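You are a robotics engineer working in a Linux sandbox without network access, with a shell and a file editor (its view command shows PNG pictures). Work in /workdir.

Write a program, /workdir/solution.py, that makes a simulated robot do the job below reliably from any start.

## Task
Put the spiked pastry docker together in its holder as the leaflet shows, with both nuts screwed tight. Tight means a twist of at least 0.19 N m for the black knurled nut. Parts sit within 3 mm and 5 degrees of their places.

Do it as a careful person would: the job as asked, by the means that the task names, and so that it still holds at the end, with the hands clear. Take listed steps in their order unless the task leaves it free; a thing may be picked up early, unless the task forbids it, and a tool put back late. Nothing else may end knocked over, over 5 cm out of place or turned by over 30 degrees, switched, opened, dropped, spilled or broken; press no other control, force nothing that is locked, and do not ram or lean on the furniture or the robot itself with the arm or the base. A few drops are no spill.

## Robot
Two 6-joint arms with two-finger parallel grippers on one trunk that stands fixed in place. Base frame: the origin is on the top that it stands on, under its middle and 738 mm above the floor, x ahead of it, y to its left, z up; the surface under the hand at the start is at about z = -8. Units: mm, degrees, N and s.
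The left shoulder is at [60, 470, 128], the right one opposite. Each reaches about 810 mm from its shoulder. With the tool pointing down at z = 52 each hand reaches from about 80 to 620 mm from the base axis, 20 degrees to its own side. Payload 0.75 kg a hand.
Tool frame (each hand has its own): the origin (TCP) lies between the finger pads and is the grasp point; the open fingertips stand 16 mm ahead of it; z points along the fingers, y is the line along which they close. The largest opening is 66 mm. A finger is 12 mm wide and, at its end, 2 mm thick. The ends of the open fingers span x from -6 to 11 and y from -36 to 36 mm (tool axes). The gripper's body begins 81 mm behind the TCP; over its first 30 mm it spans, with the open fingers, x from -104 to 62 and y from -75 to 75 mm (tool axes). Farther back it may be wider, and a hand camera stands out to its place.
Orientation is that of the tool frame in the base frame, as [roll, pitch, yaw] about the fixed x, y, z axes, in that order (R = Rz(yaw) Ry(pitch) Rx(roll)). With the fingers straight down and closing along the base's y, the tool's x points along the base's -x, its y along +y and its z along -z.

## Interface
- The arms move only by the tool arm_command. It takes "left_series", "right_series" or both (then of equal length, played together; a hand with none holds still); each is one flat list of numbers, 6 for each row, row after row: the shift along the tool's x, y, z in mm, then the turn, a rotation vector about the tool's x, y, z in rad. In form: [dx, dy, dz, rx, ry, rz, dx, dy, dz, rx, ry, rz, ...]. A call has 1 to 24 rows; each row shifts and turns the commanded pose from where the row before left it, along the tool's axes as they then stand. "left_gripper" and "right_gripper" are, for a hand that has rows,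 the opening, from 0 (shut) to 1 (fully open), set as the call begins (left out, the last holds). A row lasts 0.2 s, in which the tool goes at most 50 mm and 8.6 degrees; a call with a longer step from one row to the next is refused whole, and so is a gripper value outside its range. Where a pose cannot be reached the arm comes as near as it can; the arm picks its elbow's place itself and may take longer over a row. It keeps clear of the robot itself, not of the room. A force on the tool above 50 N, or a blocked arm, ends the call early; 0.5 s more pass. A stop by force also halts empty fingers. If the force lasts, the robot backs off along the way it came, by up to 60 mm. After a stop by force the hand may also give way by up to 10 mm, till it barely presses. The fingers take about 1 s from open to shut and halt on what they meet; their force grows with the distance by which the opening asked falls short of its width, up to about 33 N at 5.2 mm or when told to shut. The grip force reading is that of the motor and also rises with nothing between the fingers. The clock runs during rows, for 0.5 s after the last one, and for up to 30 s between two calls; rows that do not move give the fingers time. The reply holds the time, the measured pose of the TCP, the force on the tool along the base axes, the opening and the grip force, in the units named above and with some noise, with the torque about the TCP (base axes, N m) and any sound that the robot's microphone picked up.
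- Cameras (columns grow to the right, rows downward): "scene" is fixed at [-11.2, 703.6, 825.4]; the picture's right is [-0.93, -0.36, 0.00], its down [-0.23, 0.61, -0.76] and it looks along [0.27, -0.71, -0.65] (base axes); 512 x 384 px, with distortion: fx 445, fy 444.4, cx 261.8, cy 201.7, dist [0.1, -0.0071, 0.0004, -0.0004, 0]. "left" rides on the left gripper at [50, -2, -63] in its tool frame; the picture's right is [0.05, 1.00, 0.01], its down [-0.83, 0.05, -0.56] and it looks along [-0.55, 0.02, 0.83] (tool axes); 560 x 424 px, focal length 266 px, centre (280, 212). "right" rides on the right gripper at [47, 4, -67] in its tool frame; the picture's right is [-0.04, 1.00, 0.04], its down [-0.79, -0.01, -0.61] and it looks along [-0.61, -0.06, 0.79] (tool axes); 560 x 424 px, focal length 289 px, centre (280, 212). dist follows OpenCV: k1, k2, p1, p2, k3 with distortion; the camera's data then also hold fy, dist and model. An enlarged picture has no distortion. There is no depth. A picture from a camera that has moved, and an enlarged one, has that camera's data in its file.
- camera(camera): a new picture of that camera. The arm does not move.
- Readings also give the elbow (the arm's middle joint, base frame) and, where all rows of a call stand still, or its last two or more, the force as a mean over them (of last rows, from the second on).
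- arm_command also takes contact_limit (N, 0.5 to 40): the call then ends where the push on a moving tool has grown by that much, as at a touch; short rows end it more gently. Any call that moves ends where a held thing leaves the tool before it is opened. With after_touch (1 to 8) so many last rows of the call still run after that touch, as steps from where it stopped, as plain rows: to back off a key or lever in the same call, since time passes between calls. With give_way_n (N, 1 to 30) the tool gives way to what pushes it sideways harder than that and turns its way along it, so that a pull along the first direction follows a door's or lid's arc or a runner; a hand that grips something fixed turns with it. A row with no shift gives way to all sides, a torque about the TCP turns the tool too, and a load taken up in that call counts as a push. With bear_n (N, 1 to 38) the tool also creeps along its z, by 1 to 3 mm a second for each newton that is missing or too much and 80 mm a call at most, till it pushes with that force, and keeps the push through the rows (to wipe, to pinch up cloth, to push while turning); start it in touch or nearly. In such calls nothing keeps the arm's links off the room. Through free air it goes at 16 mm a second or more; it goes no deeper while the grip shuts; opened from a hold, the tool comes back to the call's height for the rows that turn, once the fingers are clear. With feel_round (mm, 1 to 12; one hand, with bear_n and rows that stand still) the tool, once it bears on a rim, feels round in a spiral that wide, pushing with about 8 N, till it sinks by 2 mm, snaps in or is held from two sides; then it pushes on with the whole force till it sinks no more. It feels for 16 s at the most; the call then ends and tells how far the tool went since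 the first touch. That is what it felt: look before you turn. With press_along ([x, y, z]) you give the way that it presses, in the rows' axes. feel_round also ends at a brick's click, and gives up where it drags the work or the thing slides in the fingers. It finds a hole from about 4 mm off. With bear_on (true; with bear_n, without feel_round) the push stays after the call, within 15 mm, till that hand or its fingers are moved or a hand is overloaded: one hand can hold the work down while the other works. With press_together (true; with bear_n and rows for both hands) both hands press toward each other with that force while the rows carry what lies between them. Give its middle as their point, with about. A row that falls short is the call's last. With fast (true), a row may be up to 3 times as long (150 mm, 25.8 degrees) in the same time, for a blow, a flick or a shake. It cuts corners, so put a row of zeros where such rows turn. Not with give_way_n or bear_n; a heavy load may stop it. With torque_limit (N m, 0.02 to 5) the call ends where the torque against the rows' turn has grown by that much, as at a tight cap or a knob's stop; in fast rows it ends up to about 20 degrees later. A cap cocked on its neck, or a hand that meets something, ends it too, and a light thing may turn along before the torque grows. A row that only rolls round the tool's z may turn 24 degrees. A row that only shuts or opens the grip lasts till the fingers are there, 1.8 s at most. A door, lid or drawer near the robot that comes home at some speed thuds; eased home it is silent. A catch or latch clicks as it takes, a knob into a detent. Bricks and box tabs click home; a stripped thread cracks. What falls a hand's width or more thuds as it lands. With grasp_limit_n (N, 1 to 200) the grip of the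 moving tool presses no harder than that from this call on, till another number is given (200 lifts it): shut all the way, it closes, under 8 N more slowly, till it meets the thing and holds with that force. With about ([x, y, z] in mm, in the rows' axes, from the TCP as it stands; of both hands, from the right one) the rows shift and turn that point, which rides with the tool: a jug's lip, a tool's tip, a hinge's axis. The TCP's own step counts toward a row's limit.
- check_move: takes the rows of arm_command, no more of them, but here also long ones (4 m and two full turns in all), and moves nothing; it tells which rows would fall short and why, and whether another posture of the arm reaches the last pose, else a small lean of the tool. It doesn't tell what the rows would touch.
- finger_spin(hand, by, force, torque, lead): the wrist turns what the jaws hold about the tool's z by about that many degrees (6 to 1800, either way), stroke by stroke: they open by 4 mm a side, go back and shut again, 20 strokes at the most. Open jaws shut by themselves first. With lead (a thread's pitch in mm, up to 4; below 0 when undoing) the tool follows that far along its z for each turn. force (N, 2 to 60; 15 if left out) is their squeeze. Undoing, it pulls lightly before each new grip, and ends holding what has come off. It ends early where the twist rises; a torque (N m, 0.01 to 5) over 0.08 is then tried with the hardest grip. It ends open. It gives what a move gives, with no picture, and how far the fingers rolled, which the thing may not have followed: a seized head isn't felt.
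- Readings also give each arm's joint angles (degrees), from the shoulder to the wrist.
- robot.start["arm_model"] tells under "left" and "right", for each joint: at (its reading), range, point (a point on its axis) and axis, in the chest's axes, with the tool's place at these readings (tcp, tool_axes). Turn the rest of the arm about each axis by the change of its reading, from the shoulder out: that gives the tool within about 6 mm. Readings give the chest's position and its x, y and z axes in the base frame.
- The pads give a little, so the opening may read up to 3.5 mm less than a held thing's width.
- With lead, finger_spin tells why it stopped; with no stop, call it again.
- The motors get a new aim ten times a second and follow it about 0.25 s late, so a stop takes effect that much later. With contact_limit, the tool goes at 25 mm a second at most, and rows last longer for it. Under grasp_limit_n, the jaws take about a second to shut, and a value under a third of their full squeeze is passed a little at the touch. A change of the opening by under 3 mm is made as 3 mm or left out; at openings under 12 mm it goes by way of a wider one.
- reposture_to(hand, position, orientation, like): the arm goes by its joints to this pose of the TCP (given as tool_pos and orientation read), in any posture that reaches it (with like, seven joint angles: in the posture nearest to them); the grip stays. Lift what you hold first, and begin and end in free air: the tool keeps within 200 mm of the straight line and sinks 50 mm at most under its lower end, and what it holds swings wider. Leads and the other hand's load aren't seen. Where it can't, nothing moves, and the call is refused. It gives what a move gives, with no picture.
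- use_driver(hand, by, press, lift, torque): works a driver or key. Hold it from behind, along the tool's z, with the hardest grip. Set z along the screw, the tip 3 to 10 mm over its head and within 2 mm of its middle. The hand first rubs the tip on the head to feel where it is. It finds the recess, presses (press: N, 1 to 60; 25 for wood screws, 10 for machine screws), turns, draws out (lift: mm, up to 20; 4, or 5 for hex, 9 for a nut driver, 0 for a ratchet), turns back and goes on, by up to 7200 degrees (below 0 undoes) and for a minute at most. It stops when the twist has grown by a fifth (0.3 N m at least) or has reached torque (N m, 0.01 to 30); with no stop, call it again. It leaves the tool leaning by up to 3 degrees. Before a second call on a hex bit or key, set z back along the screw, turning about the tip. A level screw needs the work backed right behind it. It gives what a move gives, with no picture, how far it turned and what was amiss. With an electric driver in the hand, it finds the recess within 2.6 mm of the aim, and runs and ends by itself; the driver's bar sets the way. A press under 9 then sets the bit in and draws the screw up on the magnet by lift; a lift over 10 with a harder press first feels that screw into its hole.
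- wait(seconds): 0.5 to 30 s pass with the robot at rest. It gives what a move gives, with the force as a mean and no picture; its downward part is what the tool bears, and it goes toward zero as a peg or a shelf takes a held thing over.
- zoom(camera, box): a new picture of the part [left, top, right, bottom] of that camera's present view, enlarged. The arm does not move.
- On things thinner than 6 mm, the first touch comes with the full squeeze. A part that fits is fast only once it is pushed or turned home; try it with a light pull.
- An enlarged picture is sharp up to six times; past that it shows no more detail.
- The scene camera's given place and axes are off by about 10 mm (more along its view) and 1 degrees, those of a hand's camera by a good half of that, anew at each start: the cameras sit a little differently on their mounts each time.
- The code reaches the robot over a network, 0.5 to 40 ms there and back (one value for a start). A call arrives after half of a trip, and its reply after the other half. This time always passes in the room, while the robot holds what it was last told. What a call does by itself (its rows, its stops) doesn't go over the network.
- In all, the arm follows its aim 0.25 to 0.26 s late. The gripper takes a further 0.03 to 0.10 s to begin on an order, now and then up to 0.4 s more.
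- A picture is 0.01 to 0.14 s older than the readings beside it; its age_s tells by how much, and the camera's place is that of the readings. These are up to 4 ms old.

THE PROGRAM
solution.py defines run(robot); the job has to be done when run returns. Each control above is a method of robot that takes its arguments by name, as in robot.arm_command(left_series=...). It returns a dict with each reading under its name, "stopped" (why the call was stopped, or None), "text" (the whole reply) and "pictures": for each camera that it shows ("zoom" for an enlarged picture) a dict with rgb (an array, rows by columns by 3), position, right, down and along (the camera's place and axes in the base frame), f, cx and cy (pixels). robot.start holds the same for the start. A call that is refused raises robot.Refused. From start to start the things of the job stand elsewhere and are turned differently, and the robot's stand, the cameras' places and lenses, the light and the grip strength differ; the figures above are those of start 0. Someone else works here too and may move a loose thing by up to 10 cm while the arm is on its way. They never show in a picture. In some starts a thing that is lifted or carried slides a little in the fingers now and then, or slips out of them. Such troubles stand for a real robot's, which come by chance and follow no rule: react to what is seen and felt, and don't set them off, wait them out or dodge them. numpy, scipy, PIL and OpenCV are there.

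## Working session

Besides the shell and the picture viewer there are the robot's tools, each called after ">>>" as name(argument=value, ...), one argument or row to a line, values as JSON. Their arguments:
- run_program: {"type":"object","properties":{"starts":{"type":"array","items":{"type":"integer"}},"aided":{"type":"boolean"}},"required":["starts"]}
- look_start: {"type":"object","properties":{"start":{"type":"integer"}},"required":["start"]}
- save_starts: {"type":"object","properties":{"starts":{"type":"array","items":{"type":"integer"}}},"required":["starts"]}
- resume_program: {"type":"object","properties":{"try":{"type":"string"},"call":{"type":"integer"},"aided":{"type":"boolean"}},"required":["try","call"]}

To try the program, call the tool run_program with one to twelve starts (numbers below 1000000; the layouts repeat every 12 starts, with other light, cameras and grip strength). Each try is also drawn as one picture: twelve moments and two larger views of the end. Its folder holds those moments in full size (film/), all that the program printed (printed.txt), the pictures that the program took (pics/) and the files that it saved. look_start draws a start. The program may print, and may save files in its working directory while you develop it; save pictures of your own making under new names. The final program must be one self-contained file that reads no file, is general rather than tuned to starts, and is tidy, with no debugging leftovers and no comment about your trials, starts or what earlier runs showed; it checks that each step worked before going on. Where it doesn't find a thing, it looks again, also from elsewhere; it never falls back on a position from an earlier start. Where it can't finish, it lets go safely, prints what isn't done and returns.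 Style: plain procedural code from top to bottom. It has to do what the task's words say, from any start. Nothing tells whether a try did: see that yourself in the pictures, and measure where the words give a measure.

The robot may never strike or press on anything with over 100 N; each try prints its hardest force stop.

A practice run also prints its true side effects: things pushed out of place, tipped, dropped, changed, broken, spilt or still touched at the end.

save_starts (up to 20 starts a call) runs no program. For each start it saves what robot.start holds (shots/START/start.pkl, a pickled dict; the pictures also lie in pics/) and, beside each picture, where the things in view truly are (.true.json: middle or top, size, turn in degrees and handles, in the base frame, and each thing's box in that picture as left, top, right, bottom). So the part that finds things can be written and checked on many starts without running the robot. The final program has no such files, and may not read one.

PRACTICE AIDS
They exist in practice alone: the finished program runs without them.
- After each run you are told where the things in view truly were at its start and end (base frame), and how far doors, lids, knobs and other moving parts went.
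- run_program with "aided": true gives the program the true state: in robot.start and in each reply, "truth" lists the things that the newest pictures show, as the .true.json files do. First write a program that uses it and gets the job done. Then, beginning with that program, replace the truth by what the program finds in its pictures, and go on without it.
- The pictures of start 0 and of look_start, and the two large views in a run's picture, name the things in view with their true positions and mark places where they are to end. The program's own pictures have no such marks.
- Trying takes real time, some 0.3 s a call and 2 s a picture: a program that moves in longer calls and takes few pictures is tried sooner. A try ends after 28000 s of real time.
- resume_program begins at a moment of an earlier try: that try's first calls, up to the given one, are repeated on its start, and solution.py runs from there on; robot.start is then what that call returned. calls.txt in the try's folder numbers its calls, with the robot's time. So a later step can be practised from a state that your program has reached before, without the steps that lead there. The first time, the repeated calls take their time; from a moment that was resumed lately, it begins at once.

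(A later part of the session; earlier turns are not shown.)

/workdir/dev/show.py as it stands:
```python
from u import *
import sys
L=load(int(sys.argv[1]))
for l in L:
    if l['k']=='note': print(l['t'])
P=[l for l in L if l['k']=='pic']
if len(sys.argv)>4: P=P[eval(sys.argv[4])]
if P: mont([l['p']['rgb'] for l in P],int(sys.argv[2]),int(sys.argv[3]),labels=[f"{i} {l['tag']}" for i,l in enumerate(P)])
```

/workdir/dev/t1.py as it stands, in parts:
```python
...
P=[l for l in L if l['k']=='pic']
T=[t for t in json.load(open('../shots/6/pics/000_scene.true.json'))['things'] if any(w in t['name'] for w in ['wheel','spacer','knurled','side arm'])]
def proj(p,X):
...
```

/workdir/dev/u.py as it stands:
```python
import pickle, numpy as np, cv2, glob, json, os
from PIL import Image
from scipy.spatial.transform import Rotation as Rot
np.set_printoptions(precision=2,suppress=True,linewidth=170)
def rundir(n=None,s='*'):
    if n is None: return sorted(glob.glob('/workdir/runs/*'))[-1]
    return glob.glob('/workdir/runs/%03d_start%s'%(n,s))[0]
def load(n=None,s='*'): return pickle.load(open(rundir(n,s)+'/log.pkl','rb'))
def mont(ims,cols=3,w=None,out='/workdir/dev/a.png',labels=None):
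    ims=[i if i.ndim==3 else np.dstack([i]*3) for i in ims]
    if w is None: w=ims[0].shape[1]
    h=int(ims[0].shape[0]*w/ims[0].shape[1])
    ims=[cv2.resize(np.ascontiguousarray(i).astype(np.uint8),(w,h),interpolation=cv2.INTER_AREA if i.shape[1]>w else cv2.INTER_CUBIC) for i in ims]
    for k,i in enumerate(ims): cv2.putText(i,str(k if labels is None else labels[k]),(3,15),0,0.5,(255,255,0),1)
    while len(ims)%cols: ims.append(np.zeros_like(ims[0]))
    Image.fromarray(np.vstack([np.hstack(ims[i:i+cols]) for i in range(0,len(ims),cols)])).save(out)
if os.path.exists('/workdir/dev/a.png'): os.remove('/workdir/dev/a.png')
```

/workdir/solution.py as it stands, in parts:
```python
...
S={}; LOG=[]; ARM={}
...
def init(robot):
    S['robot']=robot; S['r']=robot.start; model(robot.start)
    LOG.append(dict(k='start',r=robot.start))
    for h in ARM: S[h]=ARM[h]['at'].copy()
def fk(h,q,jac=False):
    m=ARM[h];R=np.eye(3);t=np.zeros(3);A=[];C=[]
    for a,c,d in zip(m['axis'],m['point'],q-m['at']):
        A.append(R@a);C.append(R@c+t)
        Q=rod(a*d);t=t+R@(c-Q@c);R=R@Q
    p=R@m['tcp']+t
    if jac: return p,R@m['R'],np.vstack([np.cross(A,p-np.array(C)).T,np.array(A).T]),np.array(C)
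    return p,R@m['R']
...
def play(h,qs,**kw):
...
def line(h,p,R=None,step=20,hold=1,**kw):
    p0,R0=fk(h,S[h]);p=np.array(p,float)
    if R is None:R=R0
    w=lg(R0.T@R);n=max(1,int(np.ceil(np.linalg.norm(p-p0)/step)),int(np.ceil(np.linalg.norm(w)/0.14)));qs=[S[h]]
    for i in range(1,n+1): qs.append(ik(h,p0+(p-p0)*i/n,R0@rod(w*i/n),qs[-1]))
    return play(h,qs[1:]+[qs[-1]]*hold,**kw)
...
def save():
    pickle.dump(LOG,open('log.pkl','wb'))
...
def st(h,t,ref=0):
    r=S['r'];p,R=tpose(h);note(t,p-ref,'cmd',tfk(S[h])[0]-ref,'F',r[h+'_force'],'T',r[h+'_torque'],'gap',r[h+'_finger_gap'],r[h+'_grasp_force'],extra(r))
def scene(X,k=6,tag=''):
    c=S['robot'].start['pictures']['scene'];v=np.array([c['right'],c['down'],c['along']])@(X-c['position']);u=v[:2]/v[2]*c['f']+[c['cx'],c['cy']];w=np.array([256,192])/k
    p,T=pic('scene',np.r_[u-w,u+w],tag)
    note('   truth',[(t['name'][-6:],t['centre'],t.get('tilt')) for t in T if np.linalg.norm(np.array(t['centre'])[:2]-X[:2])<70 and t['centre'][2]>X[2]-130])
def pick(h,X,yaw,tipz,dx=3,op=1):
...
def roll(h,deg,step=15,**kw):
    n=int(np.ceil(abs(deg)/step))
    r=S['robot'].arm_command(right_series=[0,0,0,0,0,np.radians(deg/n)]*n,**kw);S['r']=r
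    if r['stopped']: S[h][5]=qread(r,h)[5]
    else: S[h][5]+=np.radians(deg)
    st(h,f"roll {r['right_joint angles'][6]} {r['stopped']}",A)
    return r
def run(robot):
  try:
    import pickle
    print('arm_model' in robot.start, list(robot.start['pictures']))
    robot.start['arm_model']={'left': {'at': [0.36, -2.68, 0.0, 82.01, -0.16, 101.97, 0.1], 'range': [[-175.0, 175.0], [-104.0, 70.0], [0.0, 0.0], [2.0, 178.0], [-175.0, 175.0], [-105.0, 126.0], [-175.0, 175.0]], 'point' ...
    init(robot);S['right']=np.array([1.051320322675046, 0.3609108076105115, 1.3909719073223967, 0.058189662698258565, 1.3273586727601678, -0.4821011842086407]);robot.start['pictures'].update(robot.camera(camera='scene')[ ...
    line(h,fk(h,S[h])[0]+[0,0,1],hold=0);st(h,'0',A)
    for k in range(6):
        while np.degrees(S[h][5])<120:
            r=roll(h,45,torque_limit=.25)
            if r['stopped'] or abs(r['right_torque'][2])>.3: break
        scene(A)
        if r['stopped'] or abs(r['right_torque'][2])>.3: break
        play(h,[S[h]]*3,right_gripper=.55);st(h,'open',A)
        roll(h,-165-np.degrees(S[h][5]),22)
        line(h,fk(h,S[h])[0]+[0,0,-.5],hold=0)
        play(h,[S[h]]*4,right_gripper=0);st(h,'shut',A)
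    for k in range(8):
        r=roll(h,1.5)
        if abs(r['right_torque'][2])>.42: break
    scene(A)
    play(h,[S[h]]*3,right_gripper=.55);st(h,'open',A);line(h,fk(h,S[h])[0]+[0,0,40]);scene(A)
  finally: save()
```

View /workdir/dev/a.png

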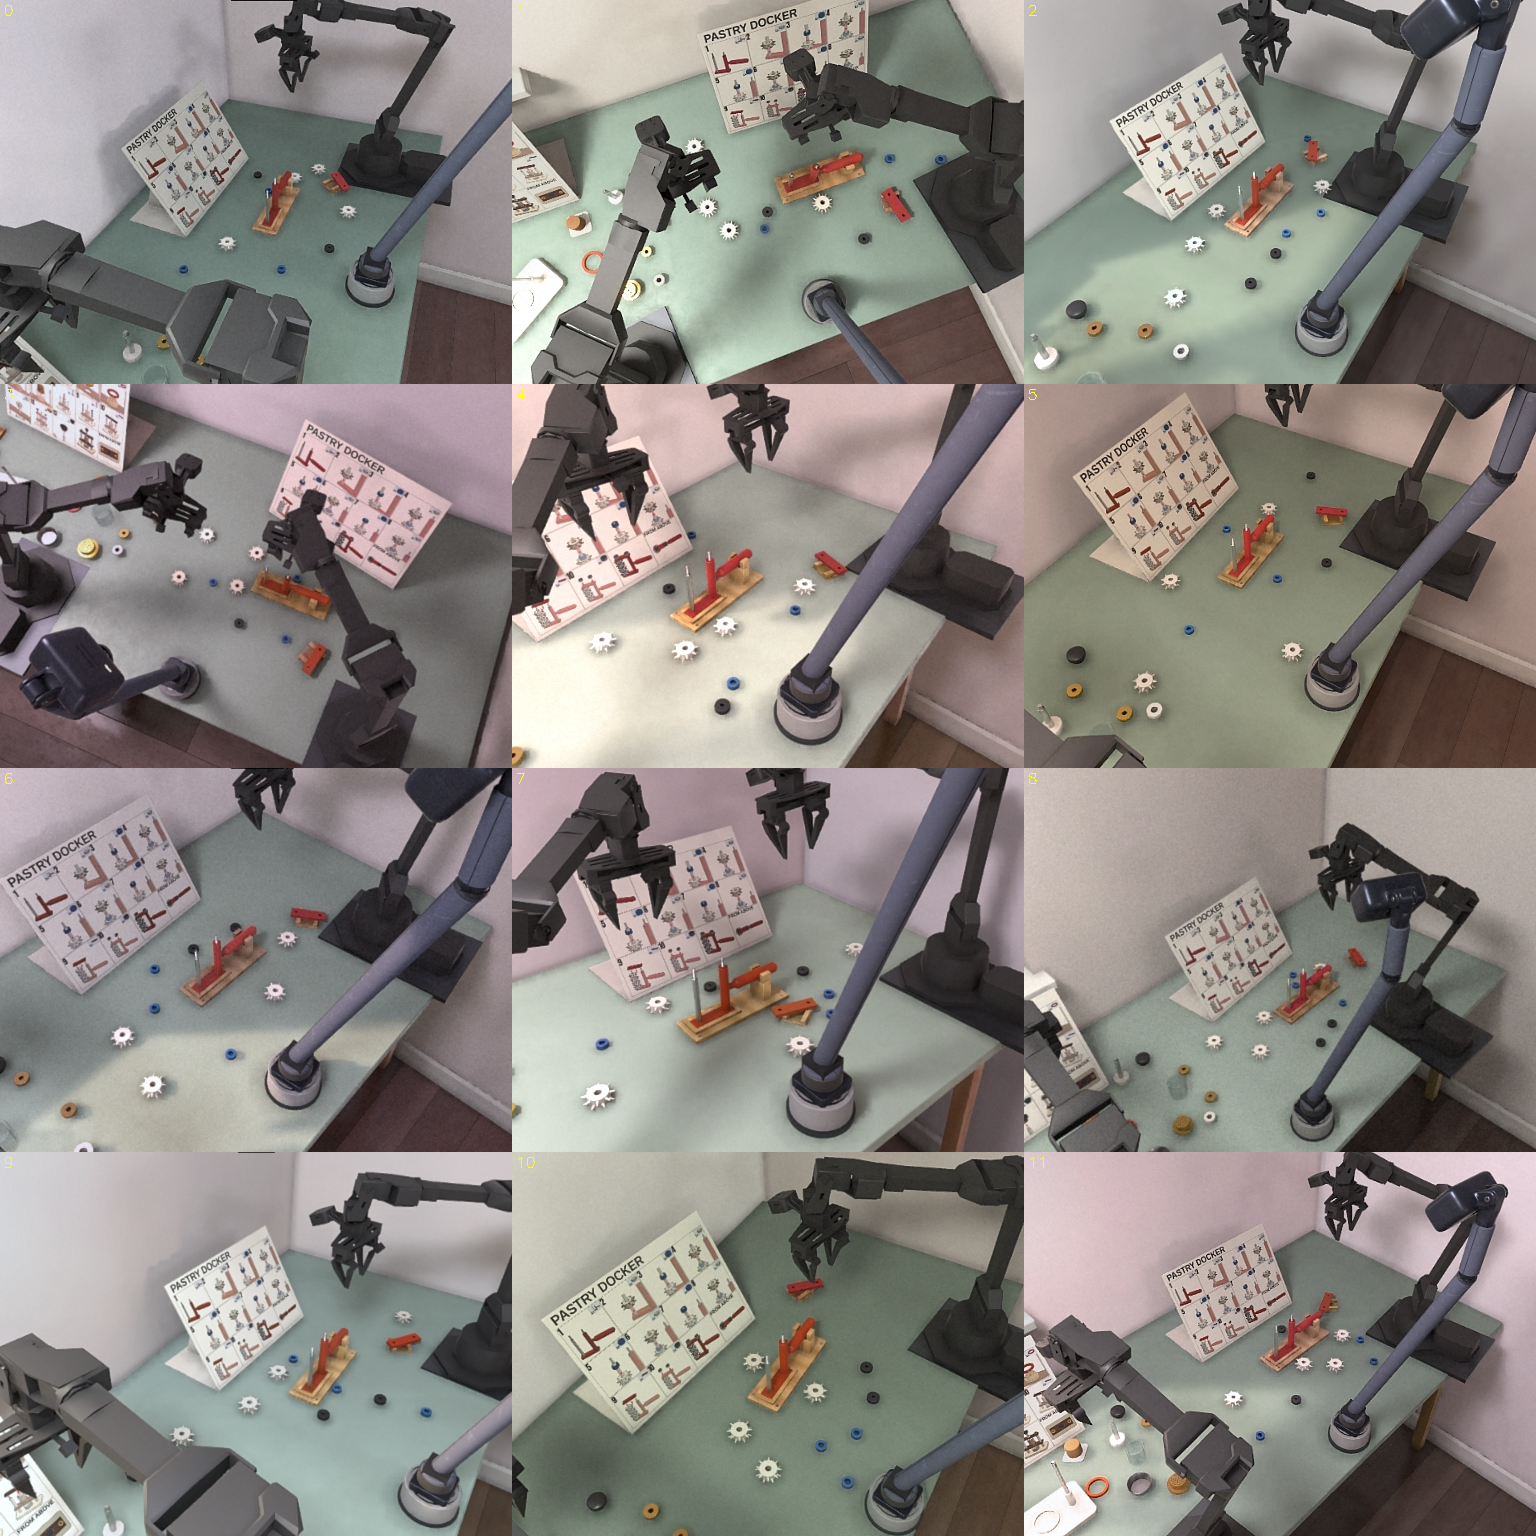

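```bash
cd /workdir/dev; cat > t9.py <<'E'
from u import *
for s in list(range(12))+[12,18]:
    T={}
    for c in ['scene','left','right']:
        for t in json.load(open(f'../shots/{s}/pics/000_{c}.true.json'))['things']:
            T[(t['name'],tuple(t.get('centre',t.get('top',[0]))))]=t
    if s==0:
        for t in list(T.values())[:6]: print(t)
    print('==',s)
    o={}
    for (n,c),t in T.items():
        if any(w in n for w in ['wheel','spacer','knurled','side arm','frame','docker','rest','holder']): o.setdefault(n,[]).append(tuple(int(x) for x in c[:2])+((int(t.get('yaw',t.get('turn',0)) or 0),) if any(w in n for w in ['side','frame','leaflet']) else ()))
    print('; '.join(f"{n.split()[-1]} "+' '.join(str(c).replace(' ','') for c in v) for n,v in sorted(o.items())))
E
python t9.py; python show.py 11 4 400 | tail -3
```

```text
{'name': 'spiked wheel', 'centre': [225.0, -403.0, 0.0], 'size': [47.0, 47.0, 15.0], 'yaw': 76.0, 'tilt': 0, 'foot_top_z': [-8.0, 7.0]}
{'name': 'blue spacer', 'centre': [336.0, -254.0, -3.0], 'size': [21.0, 21.0, 9.0], 'yaw': -163.0, 'tilt': 0, 'foot_top_z': [-8.0, 2.0], 'box': [418, 60, 441, 82]}
{'name': 'spiked wheel', 'centre': [99.0, -237.0, 0.0], 'size': [47.0, 47.0, 15.0], 'yaw': 112.0, 'tilt': 0, 'foot_top_z': [-8.0, 7.0]}
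{'name': 'blue spacer', 'centre': [207.0, 19.0, -3.0], 'size': [21.0, 21.0, 9.0], 'yaw': 54.0, 'tilt': 0, 'foot_top_z': [-8.0, 2.0]}
{'name': 'spiked wheel', 'centre': [364.0, -16.0, 0.0], 'size': [47.0, 47.0, 15.0], 'yaw': 102.0, 'tilt': 0, 'foot_top_z': [-8.0, 7.0]}
{'name': 'blue spacer', 'centre': [431.0, 96.0, -3.0], 'size': [21.0, 21.0, 9.0], 'yaw': 160.0, 'tilt': 0, 'foot_top_z': [-8.0, 2.0]}
== 0
nut (393,-312) (114,-84); spacer (336,-254) (207,19) (431,96); arm (147,-348,127); wheel (225,-403) (99,-237) (364,-16) (283,-336)
== 1
nut (265,24) (90,-167); spacer (184,-455) (229,51) (248,-337); frame (288,-151,-97); leaflet (572,-194,-99); arm (129,-282,-176); wheel (519,122) (348,161) (221,-117) (267,136)
== 2
nut (187,-30) (180,-131); spacer (314,-565) (145,-304) (190,-201); frame (295,-264,-94); leaflet (531,-310,-97); arm (267,-505,-66); wheel (363,-65) (381,-183) (182,-392) (312,77)
== 3
nut (194,-76) (333,-450); spacer (208,-204) (377,-166) (269,38); frame (328,-176,-88); leaflet (587,-228,-100); rest (194,-285); arm (187,-292,171); wheel (242,126) (396,-35) (388,115) (286,-27)
== 4
nut (404,-49) (108,85); spacer (129,39) (527,-222) (163,-175); frame (310,-112,-87); leaflet (566,11,-88); rest (191,-332); arm (192,-339,164); wheel (245,44) (235,-49) (193,-245) (377,129)
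== 5
nut (165,-290) (368,-575); spacer (241,-185) (444,-265) (325,42); frame (333,-223,-88); arm (238,-453,-158); wheel (105,-25) (447,-46) (392,-388) (317,191)
== 6
nut (343,-263) (378,-147); spacer (410,-50) (334,31) (134,24); frame (282,-149,-95); arm (220,-399,25); wheel (209,166) (151,-157) (335,122) (220,-309)
== 7
nut (391,-66) (298,-256); spacer (201,-237) (379,186) (150,-191); frame (294,-64,-92); leaflet (563,-116,-89); rest (195,-138); arm (205,-139,-110); wheel (261,249) (122,-75) (412,50) (281,-417)
== 8
nut (161,-200) (189,-279); spacer (433,-356) (391,-326) (230,-372); frame (321,-314,-86); arm (338,-565,-26); wheel (389,-443) (349,-152) (374,17) (256,-54)
== 9
nut (269,-65) (192,-188); spacer (291,-162) (437,-192) (93,-218); frame (347,-203,-84); arm (241,-418,60); wheel (476,173) (295,-537) (421,11) (434,-121)
== 10
nut (215,-253) (158,-189); spacer (183,-24) (95,12) (140,-92); frame (359,-154,-83); arm (483,-385,-127); wheel (340,50) (235,85) (269,-127) (434,-114)
== 11
nut (382,-212) (175,-6); spacer (85,-271) (165,-328) (177,147); frame (305,-188,-96); arm (341,-399,-69); wheel (217,-306) (239,-132) (164,-186) (311,97)
== 12
nut (393,-312) (114,-84); spacer (336,-254) (207,19) (431,96); arm (147,-348,127); wheel (225,-403) (99,-237) (364,-15) (283,-336)
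== 18
nut (343,-263) (378,-147); spacer (410,-50) (334,31) (134,24); arm (220,-399,25); wheel (209,166) (151,-157) (335,122) (220,-309)
   truth [('de arm', [287.0, -93.0, 111.0], 0), ('ed nut', [290.0, -64.0, 125.0], 0), ('ed nut', [284.0, -123.0, 125.0], 0), (' frame', [281.0, -148.0, 66.0], 0)]
open [ 2.78  1.88 -9.18] cmd [ 3.4   1.79 -9.17] F [0.4, 0.7, 1.4] T [0.03, -0.07, 0.04] gap 46.0 0.1 {}
   truth [('de arm', [287.0, -93.0, 111.0], 0), ('ed nut', [290.0, -64.0, 125.0], 0), ('ed nut', [284.0, -123.0, 125.0], 0), (' frame', [281.0, -148.0, 66.0], 0)]
```

View /workdir/dev/a.png

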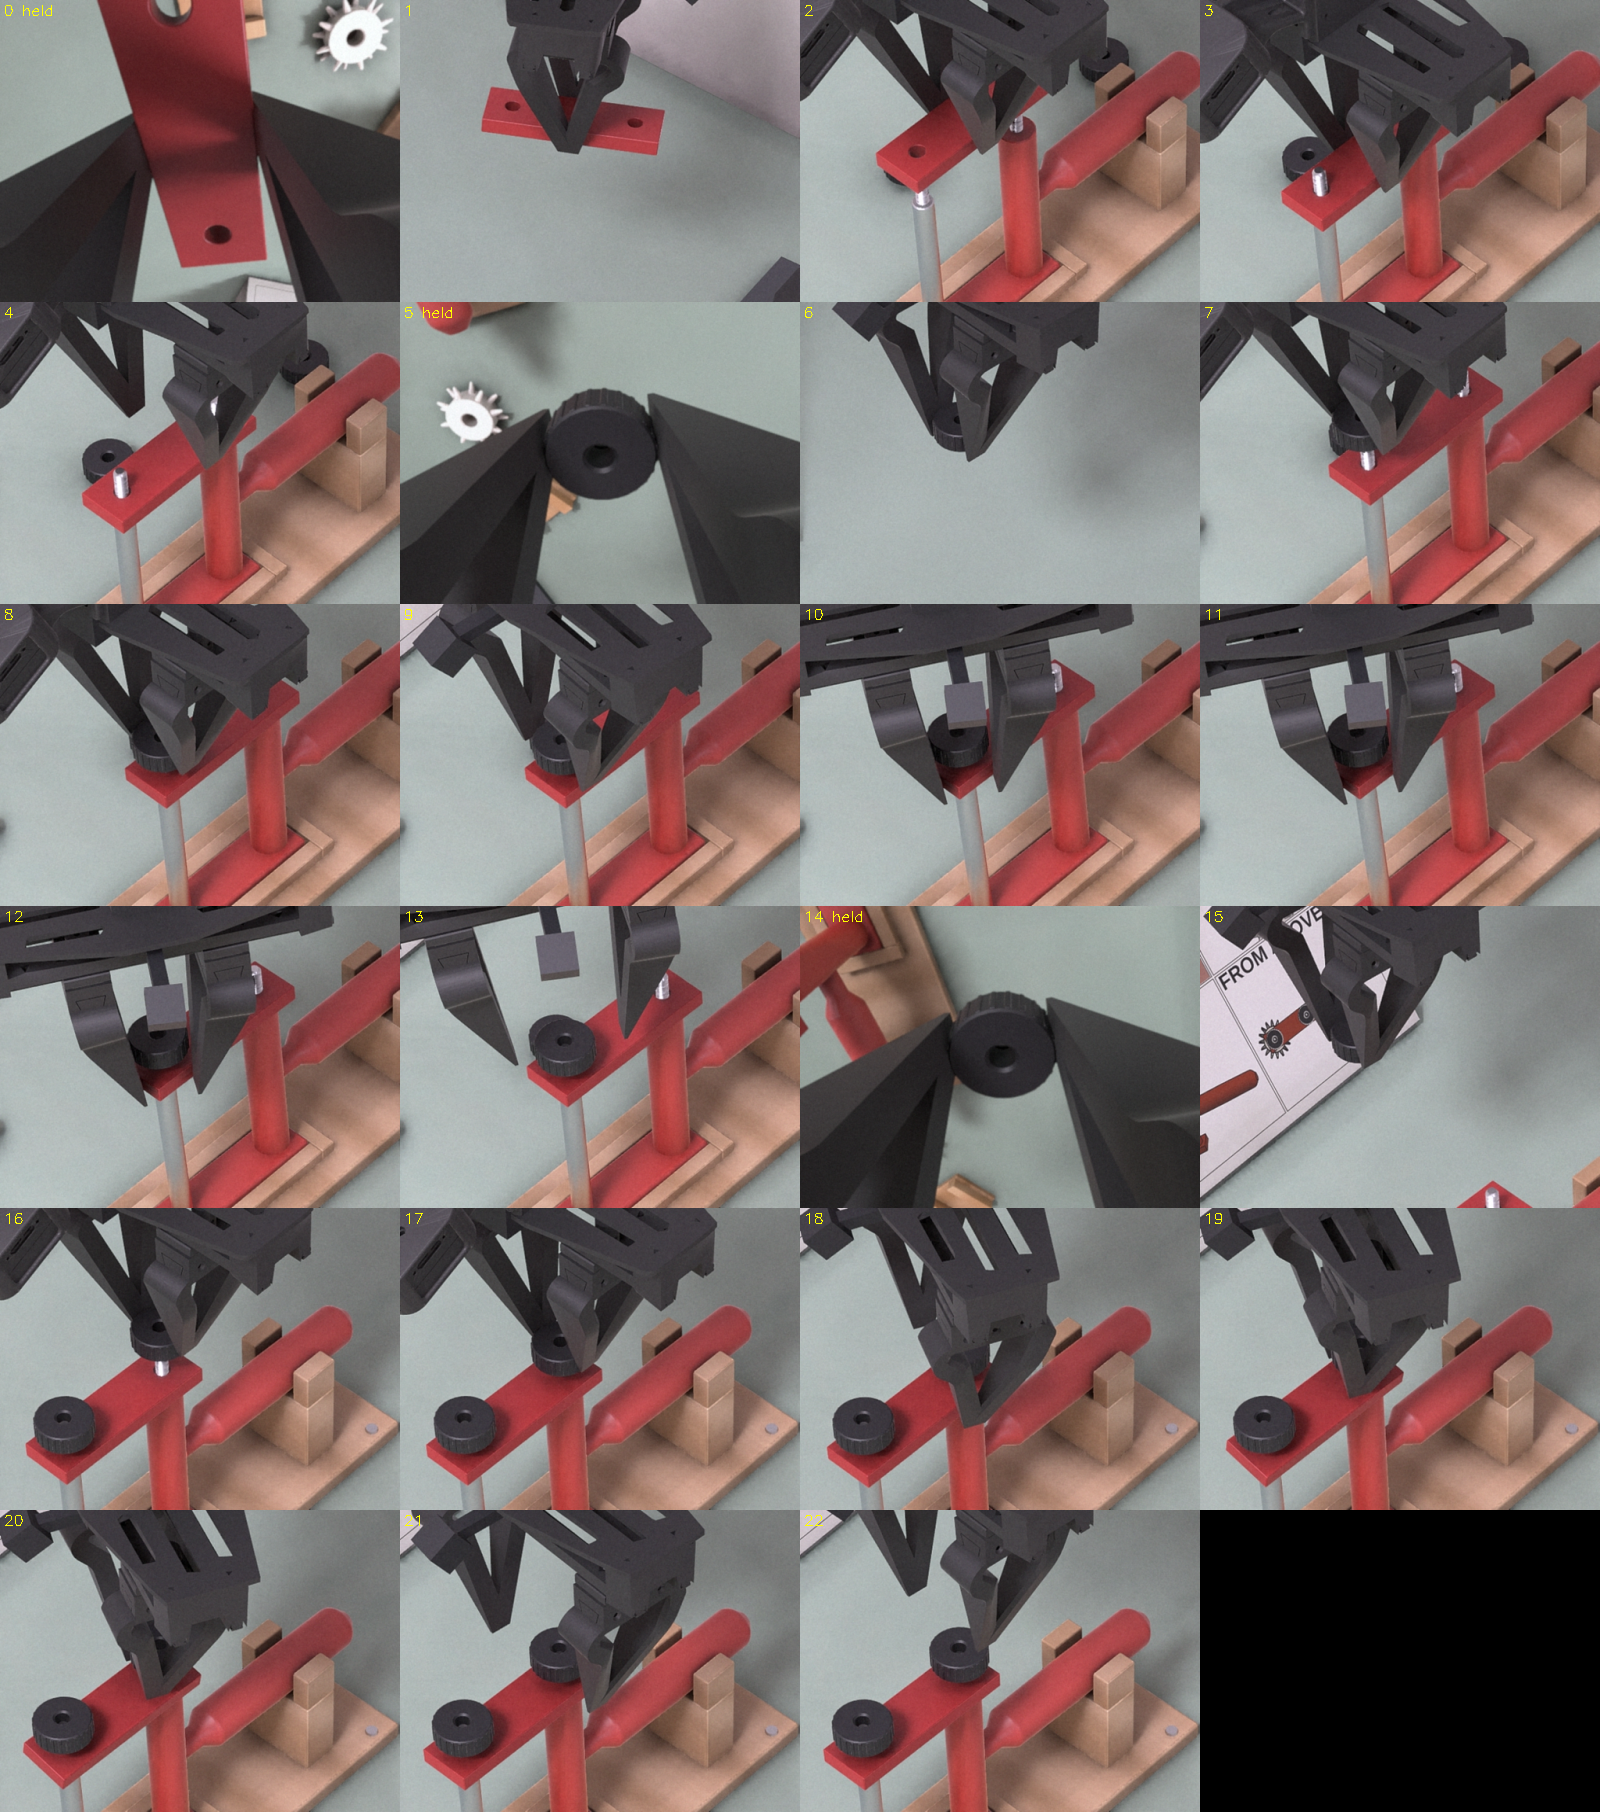

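```bash
cd /workdir; python - <<'E'
s=open('solution.py').read()
i=s.index("    for k in range(6):\n        while np.degrees(S[h][5])<120")
s=s[:i]+'''    tight=False
    for k in range(9):
        while np.degrees(S[h][5])<110 and not tight:
            r=roll(h,45,torque_limit=.25)
            if r['stopped'] or abs(r['right_torque'][2])>.25:
                for j in range(3): r=roll(h,2)
                tight=abs(r['right_torque'][2])>.2
        if tight: break
        play(h,[S[h]]*3,right_gripper=.55);st(h,'open',A)
        roll(h,-165-np.degrees(S[h][5]),22)
        line(h,fk(h,S[h])[0]+[0,0,-.5],hold=0)
        play(h,[S[h]]*4,right_gripper=0);st(h,'shut',A)
    scene(A)
    for k in range(20):
        r=roll(h,2)
        if k%5==4: scene(A)
    r=robot.wait(seconds=1);S['r']=r;st(h,'wait',A)
    play(h,[S[h]]*3,right_gripper=.55);st(h,'open',A);line(h,fk(h,S[h])[0]+[0,0,40]);scene(A)
  finally: save()
'''
open('solution.py','w').write(s)
E
```

```text
(no output)
```

>>> resume_program(
  try="runs/011_start6",
  call=97,
  aided=true,
)

```text
start 6: the program ran to its end; ended at 179 s after 87 calls; force stops 0; side effects: the hand isn't clear of dk nut1; picture: runs/013_start6/film.png
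truly, at the start (base frame, mm): spiked wheel middle [209.0, 166.0, 3.0], turned 17.0 degrees; blue spacer middle [410.0, -50.0, 0.0], turned -122.0 degrees; spiked wheel middle [151.0, -157.0, 3.0], turned -12.0 degrees; blue spacer middle [334.0, 31.0, 0.0], turned 174.0 degrees; spiked wheel middle [335.0, 122.0, 3.0], turned -54.0 degrees; blue spacer middle [134.0, 24.0, 0.0], turned -147.0 degrees; spiked wheel middle [220.0, -309.0, 3.0], turned 18.0 degrees; side arm middle [220.0, -399.0, 14.0], turned 25.0 degrees; black knurled nut middle [343.0, -263.0, 2.0], turned 113.0 degrees; black knurled nut middle [378.0, -147.0, 2.0], turned 10.0 degrees; chestnut paste roll middle [449.0, 455.0, 16.0], turned -96.0 degrees; clear barrel middle [342.0, 395.0, 20.0], turned -75.0 degrees; red seal ring middle [359.0, 483.0, -2.0]; paste board middle [449.0, 455.0, -3.0], turned -96.0 degrees; piston middle [480.0, 382.0, 35.0], turned -65.0 degrees; docker frame middle [282.0, -149.0, 66.0], turned -95.0 degrees
truly, at the end (base frame, mm): spiked wheel middle [209.0, 166.0, 3.0], turned 17.0 degrees; blue spacer middle [410.0, -50.0, 0.0], turned -122.0 degrees; spiked wheel middle [151.0, -157.0, 3.0], turned -12.0 degrees; blue spacer middle [334.0, 31.0, 0.0], turned 174.0 degrees; spiked wheel middle [335.0, 122.0, 3.0], turned -54.0 degrees; blue spacer middle [134.0, 24.0, 0.0], turned -147.0 degrees; spiked wheel middle [220.0, -309.0, 3.0], turned 18.0 degrees; side arm middle [287.0, -94.0, 111.0], turned 85.0 degrees; black knurled nut middle [289.0, -65.0, 123.0], turned -39.0 degrees; black knurled nut middle [378.0, -147.0, 2.0], turned 10.0 degrees; docker frame middle [281.0, -149.0, 66.0], turned -95.0 degrees; chestnut paste roll middle [449.0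, 455.0, 16.0], turned -96.0 degrees; clear barrel middle [342.0, 395.0, 20.0], turned -75.0 degrees; red seal ring middle [359.0, 483.0, -2.0]; docker leaflet middle [573.0, -99.0, 119.0], turned -91.0 degrees; paste board middle [449.0, 455.0, -3.0], turned -96.0 degrees
True []
```

```bash
cd /workdir/dev; python show.py 13 3 500 | cut -c1-200 | tail -62
```

```text
roll -75.5 None [ 2.74 -0.15  4.36] cmd [0.08 2.25 4.13] F [2.0, 2.4, 7.3] T [-0.43, 0.15, 0.09] gap 24.4 30.9 {}
roll -30.6 None [2.13 0.06 4.57] cmd [0.13 2.22 4.19] F [1.1, 1.4, 6.7] T [-0.29, 0.17, 0.12] gap 24.4 30.7 {}
roll 14.1 None [ 2.32 -0.24  4.6 ] cmd [0.14 2.17 4.2 ] F [-0.7, -1.4, 3.0] T [-0.13, 0.0, 0.02] gap 24.4 31.1 {}
roll 59.5 None [2.74 0.26 4.47] cmd [0.1  2.11 4.15] F [0.9, -0.1, 4.4] T [-0.52, 0.15, 0.1] gap 24.2 30.7 {}
roll 104.4 None [1.22 1.44 4.52] cmd [0.04 2.09 4.07] F [-1.4, -2.7, 0.7] T [-0.21, 0.01, 0.1] gap 24.2 31.2 {}
roll 149.4 None [2.11 1.55 4.54] cmd [-0.01  2.11  4.01] F [-0.7, -1.7, 0.9] T [-0.11, 0.06, 0.09] gap 24.2 31.4 {}
open [2.3  1.96 4.54] cmd [-0.01  2.11  4.01] F [0.5, 0.6, 1.3] T [-0.07, 0.01, 0.06] gap 36.2 0.0 {}
roll -164.3 None [1.54 1.36 3.75] cmd [-0.02  2.17  4.  ] F [-1.9, -3.5, -0.2] T [0.06, -0.02, -0.07] gap 36.2 0.0 {}
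shut [1.53 1.35 3.75] cmd [-0.02  2.17  3.5 ] F [-3.0, -5.0, -0.2] T [0.07, -0.06, 0.0] gap 23.9 31.0 {}
roll -120.6 None [3.12 0.88 3.55] cmd [0.02 2.22 3.55] F [-0.6, -2.7, 2.2] T [-0.13, -0.1, 0.07] gap 23.9 30.8 {}
roll -75.6 None [ 2.78 -0.24  3.78] cmd [0.08 2.24 3.63] F [-3.4, -6.1, -0.3] T [-0.04, -0.15, 0.1] gap 23.9 30.9 {}
roll -30.8 None [ 2.45 -0.32  3.63] cmd [0.13 2.22 3.69] F [-1.9, -4.1, 1.9] T [-0.07, -0.12, 0.1] gap 23.9 30.6 {}
roll 14.1 None [ 2.45 -0.34  3.73] cmd [0.14 2.16 3.7 ] F [-0.4, -1.3, 2.9] T [-0.35, -0.03, 0.07] gap 23.9 30.7 {}
roll 59.3 None [2.93 0.17 3.78] cmd [0.1  2.11 3.65] F [0.7, 1.5, 4.2] T [-0.61, 0.11, 0.11] gap 23.8 30.5 {}
roll 104.2 None [1.99 0.82 3.84] cmd [0.04 2.09 3.57] F [-1.7, -4.0, -0.1] T [-0.15, -0.07, 0.1] gap 23.9 31.2 {}
roll 149.4 None [2.1  1.36 3.47] cmd [-0.01  2.11  3.51] F [1.6, 3.2, 3.0] T [-0.21, 0.07, 0.09] gap 23.9 31.0 {}
open [2.11 1.37 3.36] cmd [-0.01  2.11  3.51] F [-0.7, -0.1, 1.4] T [0.01, 0.0, 0.08] gap 35.9 0.1 {}
roll -164.2 None [2.32 1.17 2.97] cmd [-0.02  2.17  3.5 ] F [-1.4, -1.6, 0.1] T [0.06, -0.01, -0.07] gap 35.9 0.0 {}
shut [2.32 1.47 2.96] cmd [-0.02  2.16  3.  ] F [-1.0, 0.1, 1.2] T [-0.05, 0.02, -0.01] gap 24.2 31.3 {}
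roll -120.7 None [3.54 0.38 2.97] cmd [0.02 2.22 3.05] F [-0.7, -2.4, 3.9] T [-0.49, -0.11, 0.1] gap 24.2 31.4 {}
roll -75.5 None [ 2.67 -0.63  3.18] cmd [0.08 2.24 3.13] F [-2.3, -5.4, -0.1] T [-0.14, -0.07, 0.12] gap 24.2 31.4 {}
roll -30.3 None [ 1.96 -0.68  2.92] cmd [0.13 2.21 3.19] F [-0.8, -2.5, 0.7] T [-0.3, 0.25, 0.08] gap 24.2 31.1 {}
roll 6.6 stopped in row 3 (right hand): the torque grew by the amount asked; the commanded pose is now the measured one [ 0.98 -0.08  2.64] cmd [0.14 2.17 3.2 ] F [0.8, 1.6, 1.6] T [0.0, 0.03, -0.13] 
roll 7.7 None [ 0.88 -0.18  2.64] cmd [0.14 2.17 3.2 ] F [-1.2, -2.5, -0.8] T [0.2, -0.11, 0.06] gap 24.2 31.1 {}
roll 9.5 None [ 0.69 -1.22  2.89] cmd [0.14 2.16 3.2 ] F [-3.8, -5.8, -2.8] T [0.24, -0.04, 0.05] gap 24.2 30.9 {}
roll 11.4 None [ 0.7  -0.47  3.05] cmd [0.14 2.16 3.2 ] F [2.1, 3.0, 3.1] T [-0.29, 0.06, 0.09] gap 24.2 31.1 {}
roll 39.5 stopped in row 3 (right hand): the torque grew by the amount asked; the commanded pose is now the measured one [0.2  0.14 3.13] cmd [0.13 2.13 3.18] F [0.6, 1.7, 0.5] T [0.06, 0.09, -0.09] g
roll 40.6 None [ 0.01 -0.28  3.04] cmd [0.12 2.12 3.17] F [-1.3, -2.1, -2.5] T [0.22, -0.06, 0.01] gap 24.2 30.8 {}
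roll 42.7 None [ 0.04 -0.66  2.97] cmd [0.12 2.12 3.17] F [-2.1, -2.7, -1.9] T [0.12, 0.03, 0.03] gap 24.2 31.1 {}
roll 44.7 None [ 0.04 -0.66  2.97] cmd [0.12 2.12 3.17] F [-1.2, -1.6, -1.3] T [0.04, 0.16, 0.05] gap 24.2 30.7 {}
roll 89.1 None [-0.58  0.23  3.03] cmd [0.06 2.08 3.09] F [-2.0, -1.9, -1.5] T [0.07, 0.0, 0.28] gap 24.2 31.5 {}
roll 91.2 None [-0.58  0.32  3.12] cmd [0.06 2.08 3.09] F [-2.1, -3.1, -2.0] T [0.12, 0.02, 0.34] gap 24.2 30.5 {}
roll 93.1 None [-0.59  0.32  3.11] cmd [0.05 2.08 3.09] F [-1.2, -3.2, -1.0] T [0.13, 0.05, 0.4] gap 24.2 30.8 {}
roll 94.9 None [-0.59  0.32  3.11] cmd [0.05 2.08 3.08] F [-1.1, -3.5, -2.0] T [0.13, 0.02, 0.41] gap 24.2 31.0 {}
   truth [('de arm', [287.0, -94.0, 111.0], 0), ('ed nut', [290.0, -66.0, 124.0], 1)]
roll 97.0 None [-0.58  0.41  3.11] cmd [0.05 2.08 3.08] F [-1.1, -3.1, -2.6] T [0.07, 0.04, 0.48] gap 24.2 30.9 {}
roll 99.0 None [-0.59  0.41  3.2 ] cmd [0.05 2.08 3.08] F [-1.1, -2.7, -1.6] T [0.07, 0.1, 0.52] gap 24.2 31.1 {}
roll 101.3 None [-0.59  0.42  3.2 ] cmd [0.04 2.08 3.07] F [1.0, 1.6, 0.0] T [0.05, 0.1, 0.48] gap 24.2 30.7 {}
roll 102.9 None [-0.58  0.42  3.19] cmd [0.04 2.08 3.07] F [-2.2, -2.8, -2.2] T [0.16, 0.03, 0.4] gap 24.2 31.2 {}
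roll 105.2 None [-0.49  0.51  3.19] cmd [0.04 2.08 3.07] F [-1.2, -2.7, -2.0] T [0.08, 0.05, 0.41] gap 24.2 31.3 {}
   truth [('de arm', [287.0, -94.0, 111.0], 0), ('ed nut', [290.0, -66.0, 124.0], 1)]
roll 106.9 None [-0.49  0.51  3.28] cmd [0.03 2.08 3.06] F [-1.3, -2.5, -2.3] T [0.15, 0.08, 0.34] gap 24.2 31.2 {}
roll 109.2 None [-0.49  0.52  3.28] cmd [0.03 2.08 3.06] F [0.1, 1.1, -1.5] T [0.0, 0.09, 0.36] gap 24.2 30.5 {}
roll 111.1 None [-0.4   0.61  3.28] cmd [0.03 2.08 3.06] F [0.4, 1.6, -0.1] T [-0.04, 0.13, 0.33] gap 24.2 31.3 {}
roll 113.5 None [-0.4   0.6   3.27] cmd [0.03 2.08 3.05] F [0.6, 1.4, 0.0] T [-0.06, 0.15, 0.35] gap 24.2 30.9 {}
roll 115.3 None [-0.39  0.7   3.25] cmd [0.02 2.08 3.05] F [0.3, 1.0, 0.1] T [-0.04, 0.11, 0.39] gap 24.2 30.7 {}
   truth [('de arm', [287.0, -94.0, 111.0], 0), ('ed nut', [290.0, -66.0, 124.0], 1)]
roll 117.3 None [-0.4   0.72  3.25] cmd [0.02 2.08 3.05] F [1.1, 1.0, 0.2] T [-0.04, 0.1, 0.28] gap 24.2 31.3 {}
roll 119.2 None [-0.3   0.71  3.25] cmd [0.02 2.09 3.04] F [-1.8, -3.8, -2.2] T [0.18, 0.01, 0.3] gap 24.2 30.9 {}
roll 121.4 None [-0.3   0.73  3.25] cmd [0.02 2.09 3.04] F [0.6, 0.8, -0.5] T [0.01, 0.03, 0.34] gap 24.2 31.3 {}
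roll 123.2 None [-0.3   0.73  3.25] cmd [0.01 2.09 3.04] F [1.0, 1.9, -0.5] T [-0.01, 0.04, 0.33] gap 24.2 31.3 {}
roll 125.1 None [-0.12  0.8   3.14] cmd [0.01 2.09 3.03] F [1.2, 1.3, 0.0] T [-0.02, 0.1, 0.28] gap 24.2 31.0 {}
   truth [('de arm', [287.0, -94.0, 111.0], 0), ('ed nut', [290.0, -66.0, 124.0], 1)]
roll 127.3 None [-0.02  0.81  3.15] cmd [0.01 2.09 3.03] F [0.3, 0.9, 0.4] T [-0.02, 0.14, 0.34] gap 24.2 31.7 {}
roll 129.3 None [-0.01  0.82  3.15] cmd [0.01 2.09 3.03] F [-0.4, 1.0, -0.7] T [0.0, 0.07, 0.33] gap 24.2 30.8 {}
roll 131.3 None [-0.03  0.81  3.14] cmd [0.   2.09 3.03] F [-0.4, 0.4, -0.8] T [0.0, 0.06, 0.27] gap 24.2 31.3 {}
roll 133.3 None [0.07 0.81 3.14] cmd [0.   2.09 3.02] F [0.5, 0.3, -0.8] T [-0.01, 0.02, 0.21] gap 24.2 30.4 {}
roll 135.4 None [0.08 0.81 3.14] cmd [0.   2.09 3.02] F [0.1, 0.5, -0.7] T [-0.04, 0.07, 0.26] gap 24.2 31.2 {}
   truth [('de arm', [287.0, -95.0, 111.0], 0), ('ed nut', [289.0, -66.0, 124.0], 1)]
wait [0.08 0.81 3.14] cmd [0.   2.09 3.02] F [-0.4, -0.2, -0.9] T [-0.02, -0.01, 0.18] gap 24.2 30.8 {}
open [-0.4   0.12  3.17] cmd [0.   2.09 3.02] F [-0.9, -1.0, -0.9] T [0.1, -0.04, 0.1] gap 36.2 0.0 {}
   truth [('de arm', [287.0, -94.0, 111.0], 0), ('ed nut', [289.0, -65.0, 123.0], 0)]
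```

View /workdir/dev/a.png

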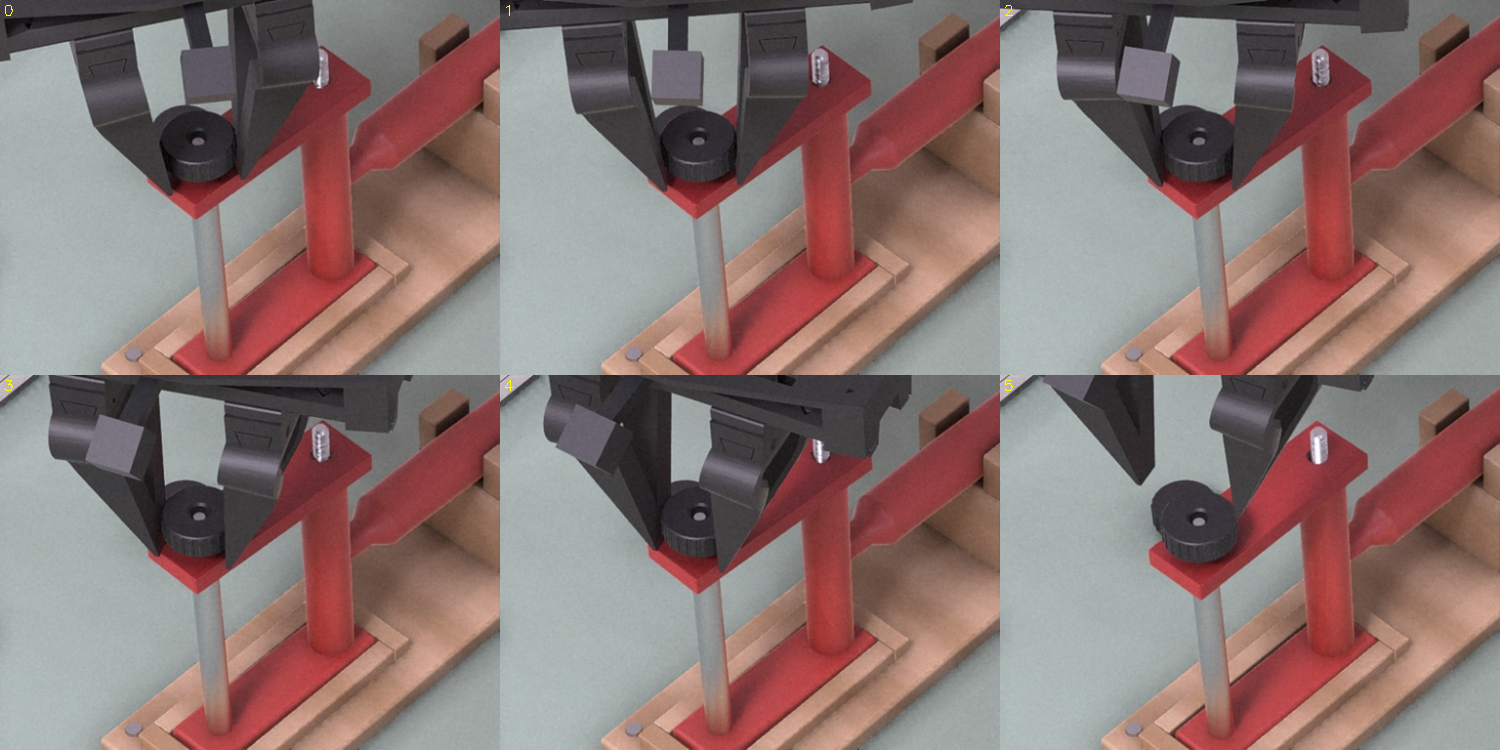

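```bash
cd /workdir/dev; python - <<'E'
from u import *
L=load(13)
for l in L:
    if l['k']=='pic':
        print(l['r']['right_joint angles'][6],[{k:v for k,v in t.items() if k!='box'} for t in l['truth'] if t['centre'][2]>100 and 'leaflet' not in t['name']])
print(L[-4]['r']['text'] if 'r' in L[-4] else L[-3]['r']['text'])
E
ls ../runs/013_start6; tail -5 ../runs/013_start6/calls.txt | cut -c1-300
```

```text
94.9 [{'name': 'side arm', 'centre': [287.0, -94.0, 111.0], 'size': [85.0, 26.0, 8.0], 'yaw': 82.0, 'tilt': 0, 'foot_top_z': [107.0, 115.0]}, {'name': 'black knurled nut', 'centre': [290.0, -66.0, 124.0], 'size': [26.0, 26.0, 14.0], 'yaw': -2.0, 'tilt': 1, 'foot_top_z': [117.0, 131.0]}]
105.2 [{'name': 'side arm', 'centre': [287.0, -94.0, 111.0], 'size': [85.0, 26.0, 8.0], 'yaw': 82.0, 'tilt': 0, 'foot_top_z': [107.0, 116.0]}, {'name': 'black knurled nut', 'centre': [290.0, -66.0, 124.0], 'size': [26.0, 26.0, 14.0], 'yaw': -12.0, 'tilt': 1, 'foot_top_z': [117.0, 131.0]}]
115.3 [{'name': 'side arm', 'centre': [287.0, -94.0, 111.0], 'size': [85.0, 26.0, 8.0], 'yaw': 82.0, 'tilt': 0, 'foot_top_z': [107.0, 116.0]}, {'name': 'black knurled nut', 'centre': [290.0, -66.0, 124.0], 'size': [26.0, 26.0, 14.0], 'yaw': -22.0, 'tilt': 1, 'foot_top_z': [117.0, 131.0]}]
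125.1 [{'name': 'side arm', 'centre': [287.0, -94.0, 111.0], 'size': [85.0, 26.0, 8.0], 'yaw': 83.0, 'tilt': 0, 'foot_top_z': [107.0, 116.0]}, {'name': 'black knurled nut', 'centre': [290.0, -66.0, 124.0], 'size': [26.0, 26.0, 14.0], 'yaw': -32.0, 'tilt': 1, 'foot_top_z': [117.0, 131.0]}]
135.4 [{'name': 'side arm', 'centre': [287.0, -95.0, 111.0], 'size': [85.0, 26.0, 8.0], 'yaw': 83.0, 'tilt': 0, 'foot_top_z': [107.0, 116.0]}, {'name': 'black knurled nut', 'centre': [289.0, -66.0, 124.0], 'size': [26.0, 26.0, 14.0], 'yaw': -42.0, 'tilt': 1, 'foot_top_z': [117.0, 131.0]}]
136.1 [{'name': 'side arm', 'centre': [287.0, -94.0, 111.0], 'size': [85.0, 26.0, 8.0], 'yaw': 85.0, 'tilt': 0, 'foot_top_z': [107.0, 115.0]}, {'name': 'black knurled nut', 'centre': [289.0, -65.0, 123.0], 'size': [26.0, 26.0, 14.0], 'yaw': -39.0, 'tilt': 0, 'foot_top_z': [116.0, 130.0]}]
time: 179.3
left_tool_pos: [395.7, 468.7, 286.3]
left_orientation: [179.7, -1.3, 179.8]
left_force: [-0.2, -0.3, -0.5]
left_torque: [-0.07, -0.03, 0.01]
left_finger_gap: 66.0
left_grasp_force: 0.0
left_joint angles: [0.4, -2.7, 0.0, 82.0, -0.3, 102.0, 0.1]
left_elbow: [105.0, 470.0, 430.0]
right_tool_pos: [281.9, -60.1, 163.6]
right_orientation: [-179.0, -2.9, 104.0]
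right_force: [0.1, 1.0, -3.7]
right_torque: [0.07, 0.01, 0.06]
right_finger_gap: 36.2
right_grasp_force: 0.0
right_joint angles: [60.4, 20.8, 0.0, 73.9, 2.8, 83.9, 136.1]
right_elbow: [140.1, -329.2, 387.1]
right joints allow a turn about the tool's z of: [30.0, -310.0]
chest position: [-0.1, 0.0, 128.1]
chest axes: [[1.0, 0.0, 0.0], [0.0, 1.0, 0.0], [0.0, 0.0, 1.0]]
calls.txt
film
film.png
log.pkl
pics
printed.txt
solution.py
180 175.3 s zoom
181 176.8 s wait
182 178.2 s arm_command
183 179.3 s arm_command
184 179.3 s zoom
```

```bash
cd /workdir; python - <<'E'
import sys;sys.path.insert(0,'dev')
from u import *
L=load(13);M=[l for l in L if l['k']=='move']
s=open('solution.py').read()
i=s.index("    init(robot);S['right']")
s=s[:i]+'''    init(robot);S['right']=np.array(%r);robot.start['pictures'].update(robot.camera(camera='scene')['pictures']); h='right';st(h,'0',A)
    line(h,fk(h,S[h])[0]+[0,0,8],hold=0);st(h,'0',A)
    tight=False
    for k in range(5):
        roll(h,-165-np.degrees(S[h][5]),22)
        play(h,[S[h]]*4,right_gripper=0);st(h,'shut',A)
        while np.degrees(S[h][5])<110 and not tight:
            r=roll(h,20,10)
            if abs(r['right_torque'][2])>.2: tight=True
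            if int(np.degrees(S[h][5])+166)%%60<20: scene(A)
        if tight: break
        play(h,[S[h]]*3,right_gripper=.55);st(h,'open',A)
    scene(A)
    for k in range(15):
        r=roll(h,3)
        if k%%2: scene(A)
    r=robot.wait(seconds=1);S['r']=r;st(h,'wait',A)
    play(h,[S[h]]*3,right_gripper=.55);st(h,'open',A);line(h,fk(h,S[h])[0]+[0,0,90]);scene(A)
  finally: save()
'''%(list(map(float,M[-2]['cmd'])),)
s=s.replace("t.get('tilt'))","t.get('tilt'),t['yaw'])")
open('solution.py','w').write(s)
E
```

```text
(no output)
```

>>> resume_program(
  try="runs/013_start6",
  call=182,
  aided=true,
)

```text
start 6: the program ran to its end; ended at 242 s after 78 calls; force stops 0; side effects: none; picture: runs/014_start6/film.png
truly, at the start (base frame, mm): spiked wheel middle [209.0, 166.0, 3.0], turned 17.0 degrees; blue spacer middle [410.0, -50.0, 0.0], turned -122.0 degrees; spiked wheel middle [151.0, -157.0, 3.0], turned -12.0 degrees; blue spacer middle [334.0, 31.0, 0.0], turned 174.0 degrees; spiked wheel middle [335.0, 122.0, 3.0], turned -54.0 degrees; blue spacer middle [134.0, 24.0, 0.0], turned -147.0 degrees; spiked wheel middle [220.0, -309.0, 3.0], turned 18.0 degrees; side arm middle [220.0, -399.0, 14.0], turned 25.0 degrees; black knurled nut middle [343.0, -263.0, 2.0], turned 113.0 degrees; black knurled nut middle [378.0, -147.0, 2.0], turned 10.0 degrees; chestnut paste roll middle [449.0, 455.0, 16.0], turned -96.0 degrees; clear barrel middle [342.0, 395.0, 20.0], turned -75.0 degrees; red seal ring middle [359.0, 483.0, -2.0]; paste board middle [449.0, 455.0, -3.0], turned -96.0 degrees; piston middle [480.0, 382.0, 35.0], turned -65.0 degrees; docker frame middle [282.0, -149.0, 66.0], turned -95.0 degrees
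truly, at the end (base frame, mm): spiked wheel middle [209.0, 166.0, 3.0], turned 17.0 degrees; blue spacer middle [410.0, -50.0, 0.0], turned -122.0 degrees; spiked wheel middle [151.0, -157.0, 3.0], turned -12.0 degrees; blue spacer middle [334.0, 31.0, 0.0], turned 174.0 degrees; spiked wheel middle [335.0, 122.0, 3.0], turned -54.0 degrees; blue spacer middle [134.0, 24.0, 0.0], turned -147.0 degrees; spiked wheel middle [220.0, -309.0, 3.0], turned 18.0 degrees; side arm middle [287.0, -94.0, 111.0], turned 84.0 degrees; black knurled nut middle [290.0, -65.0, 121.0], turned 5.0 degrees; black knurled nut middle [378.0, -147.0, 2.0], turned 10.0 degrees; docker frame middle [281.0, -149.0, 66.0], turned -96.0 degrees; chestnut paste roll middle [449.0, 455.0, 16.0], turned -96.0 degrees; clear barrel middle [342.0, 395.0, 20.0], turned -75.0 degrees; red seal ring middle [359.0, 483.0, -2.0]; paste board middle [449.0, 455.0, -3.0], turned -96.0 degrees; piston middle [480.0, 382.0, 35.0], turned -65.0 degrees
True []
```

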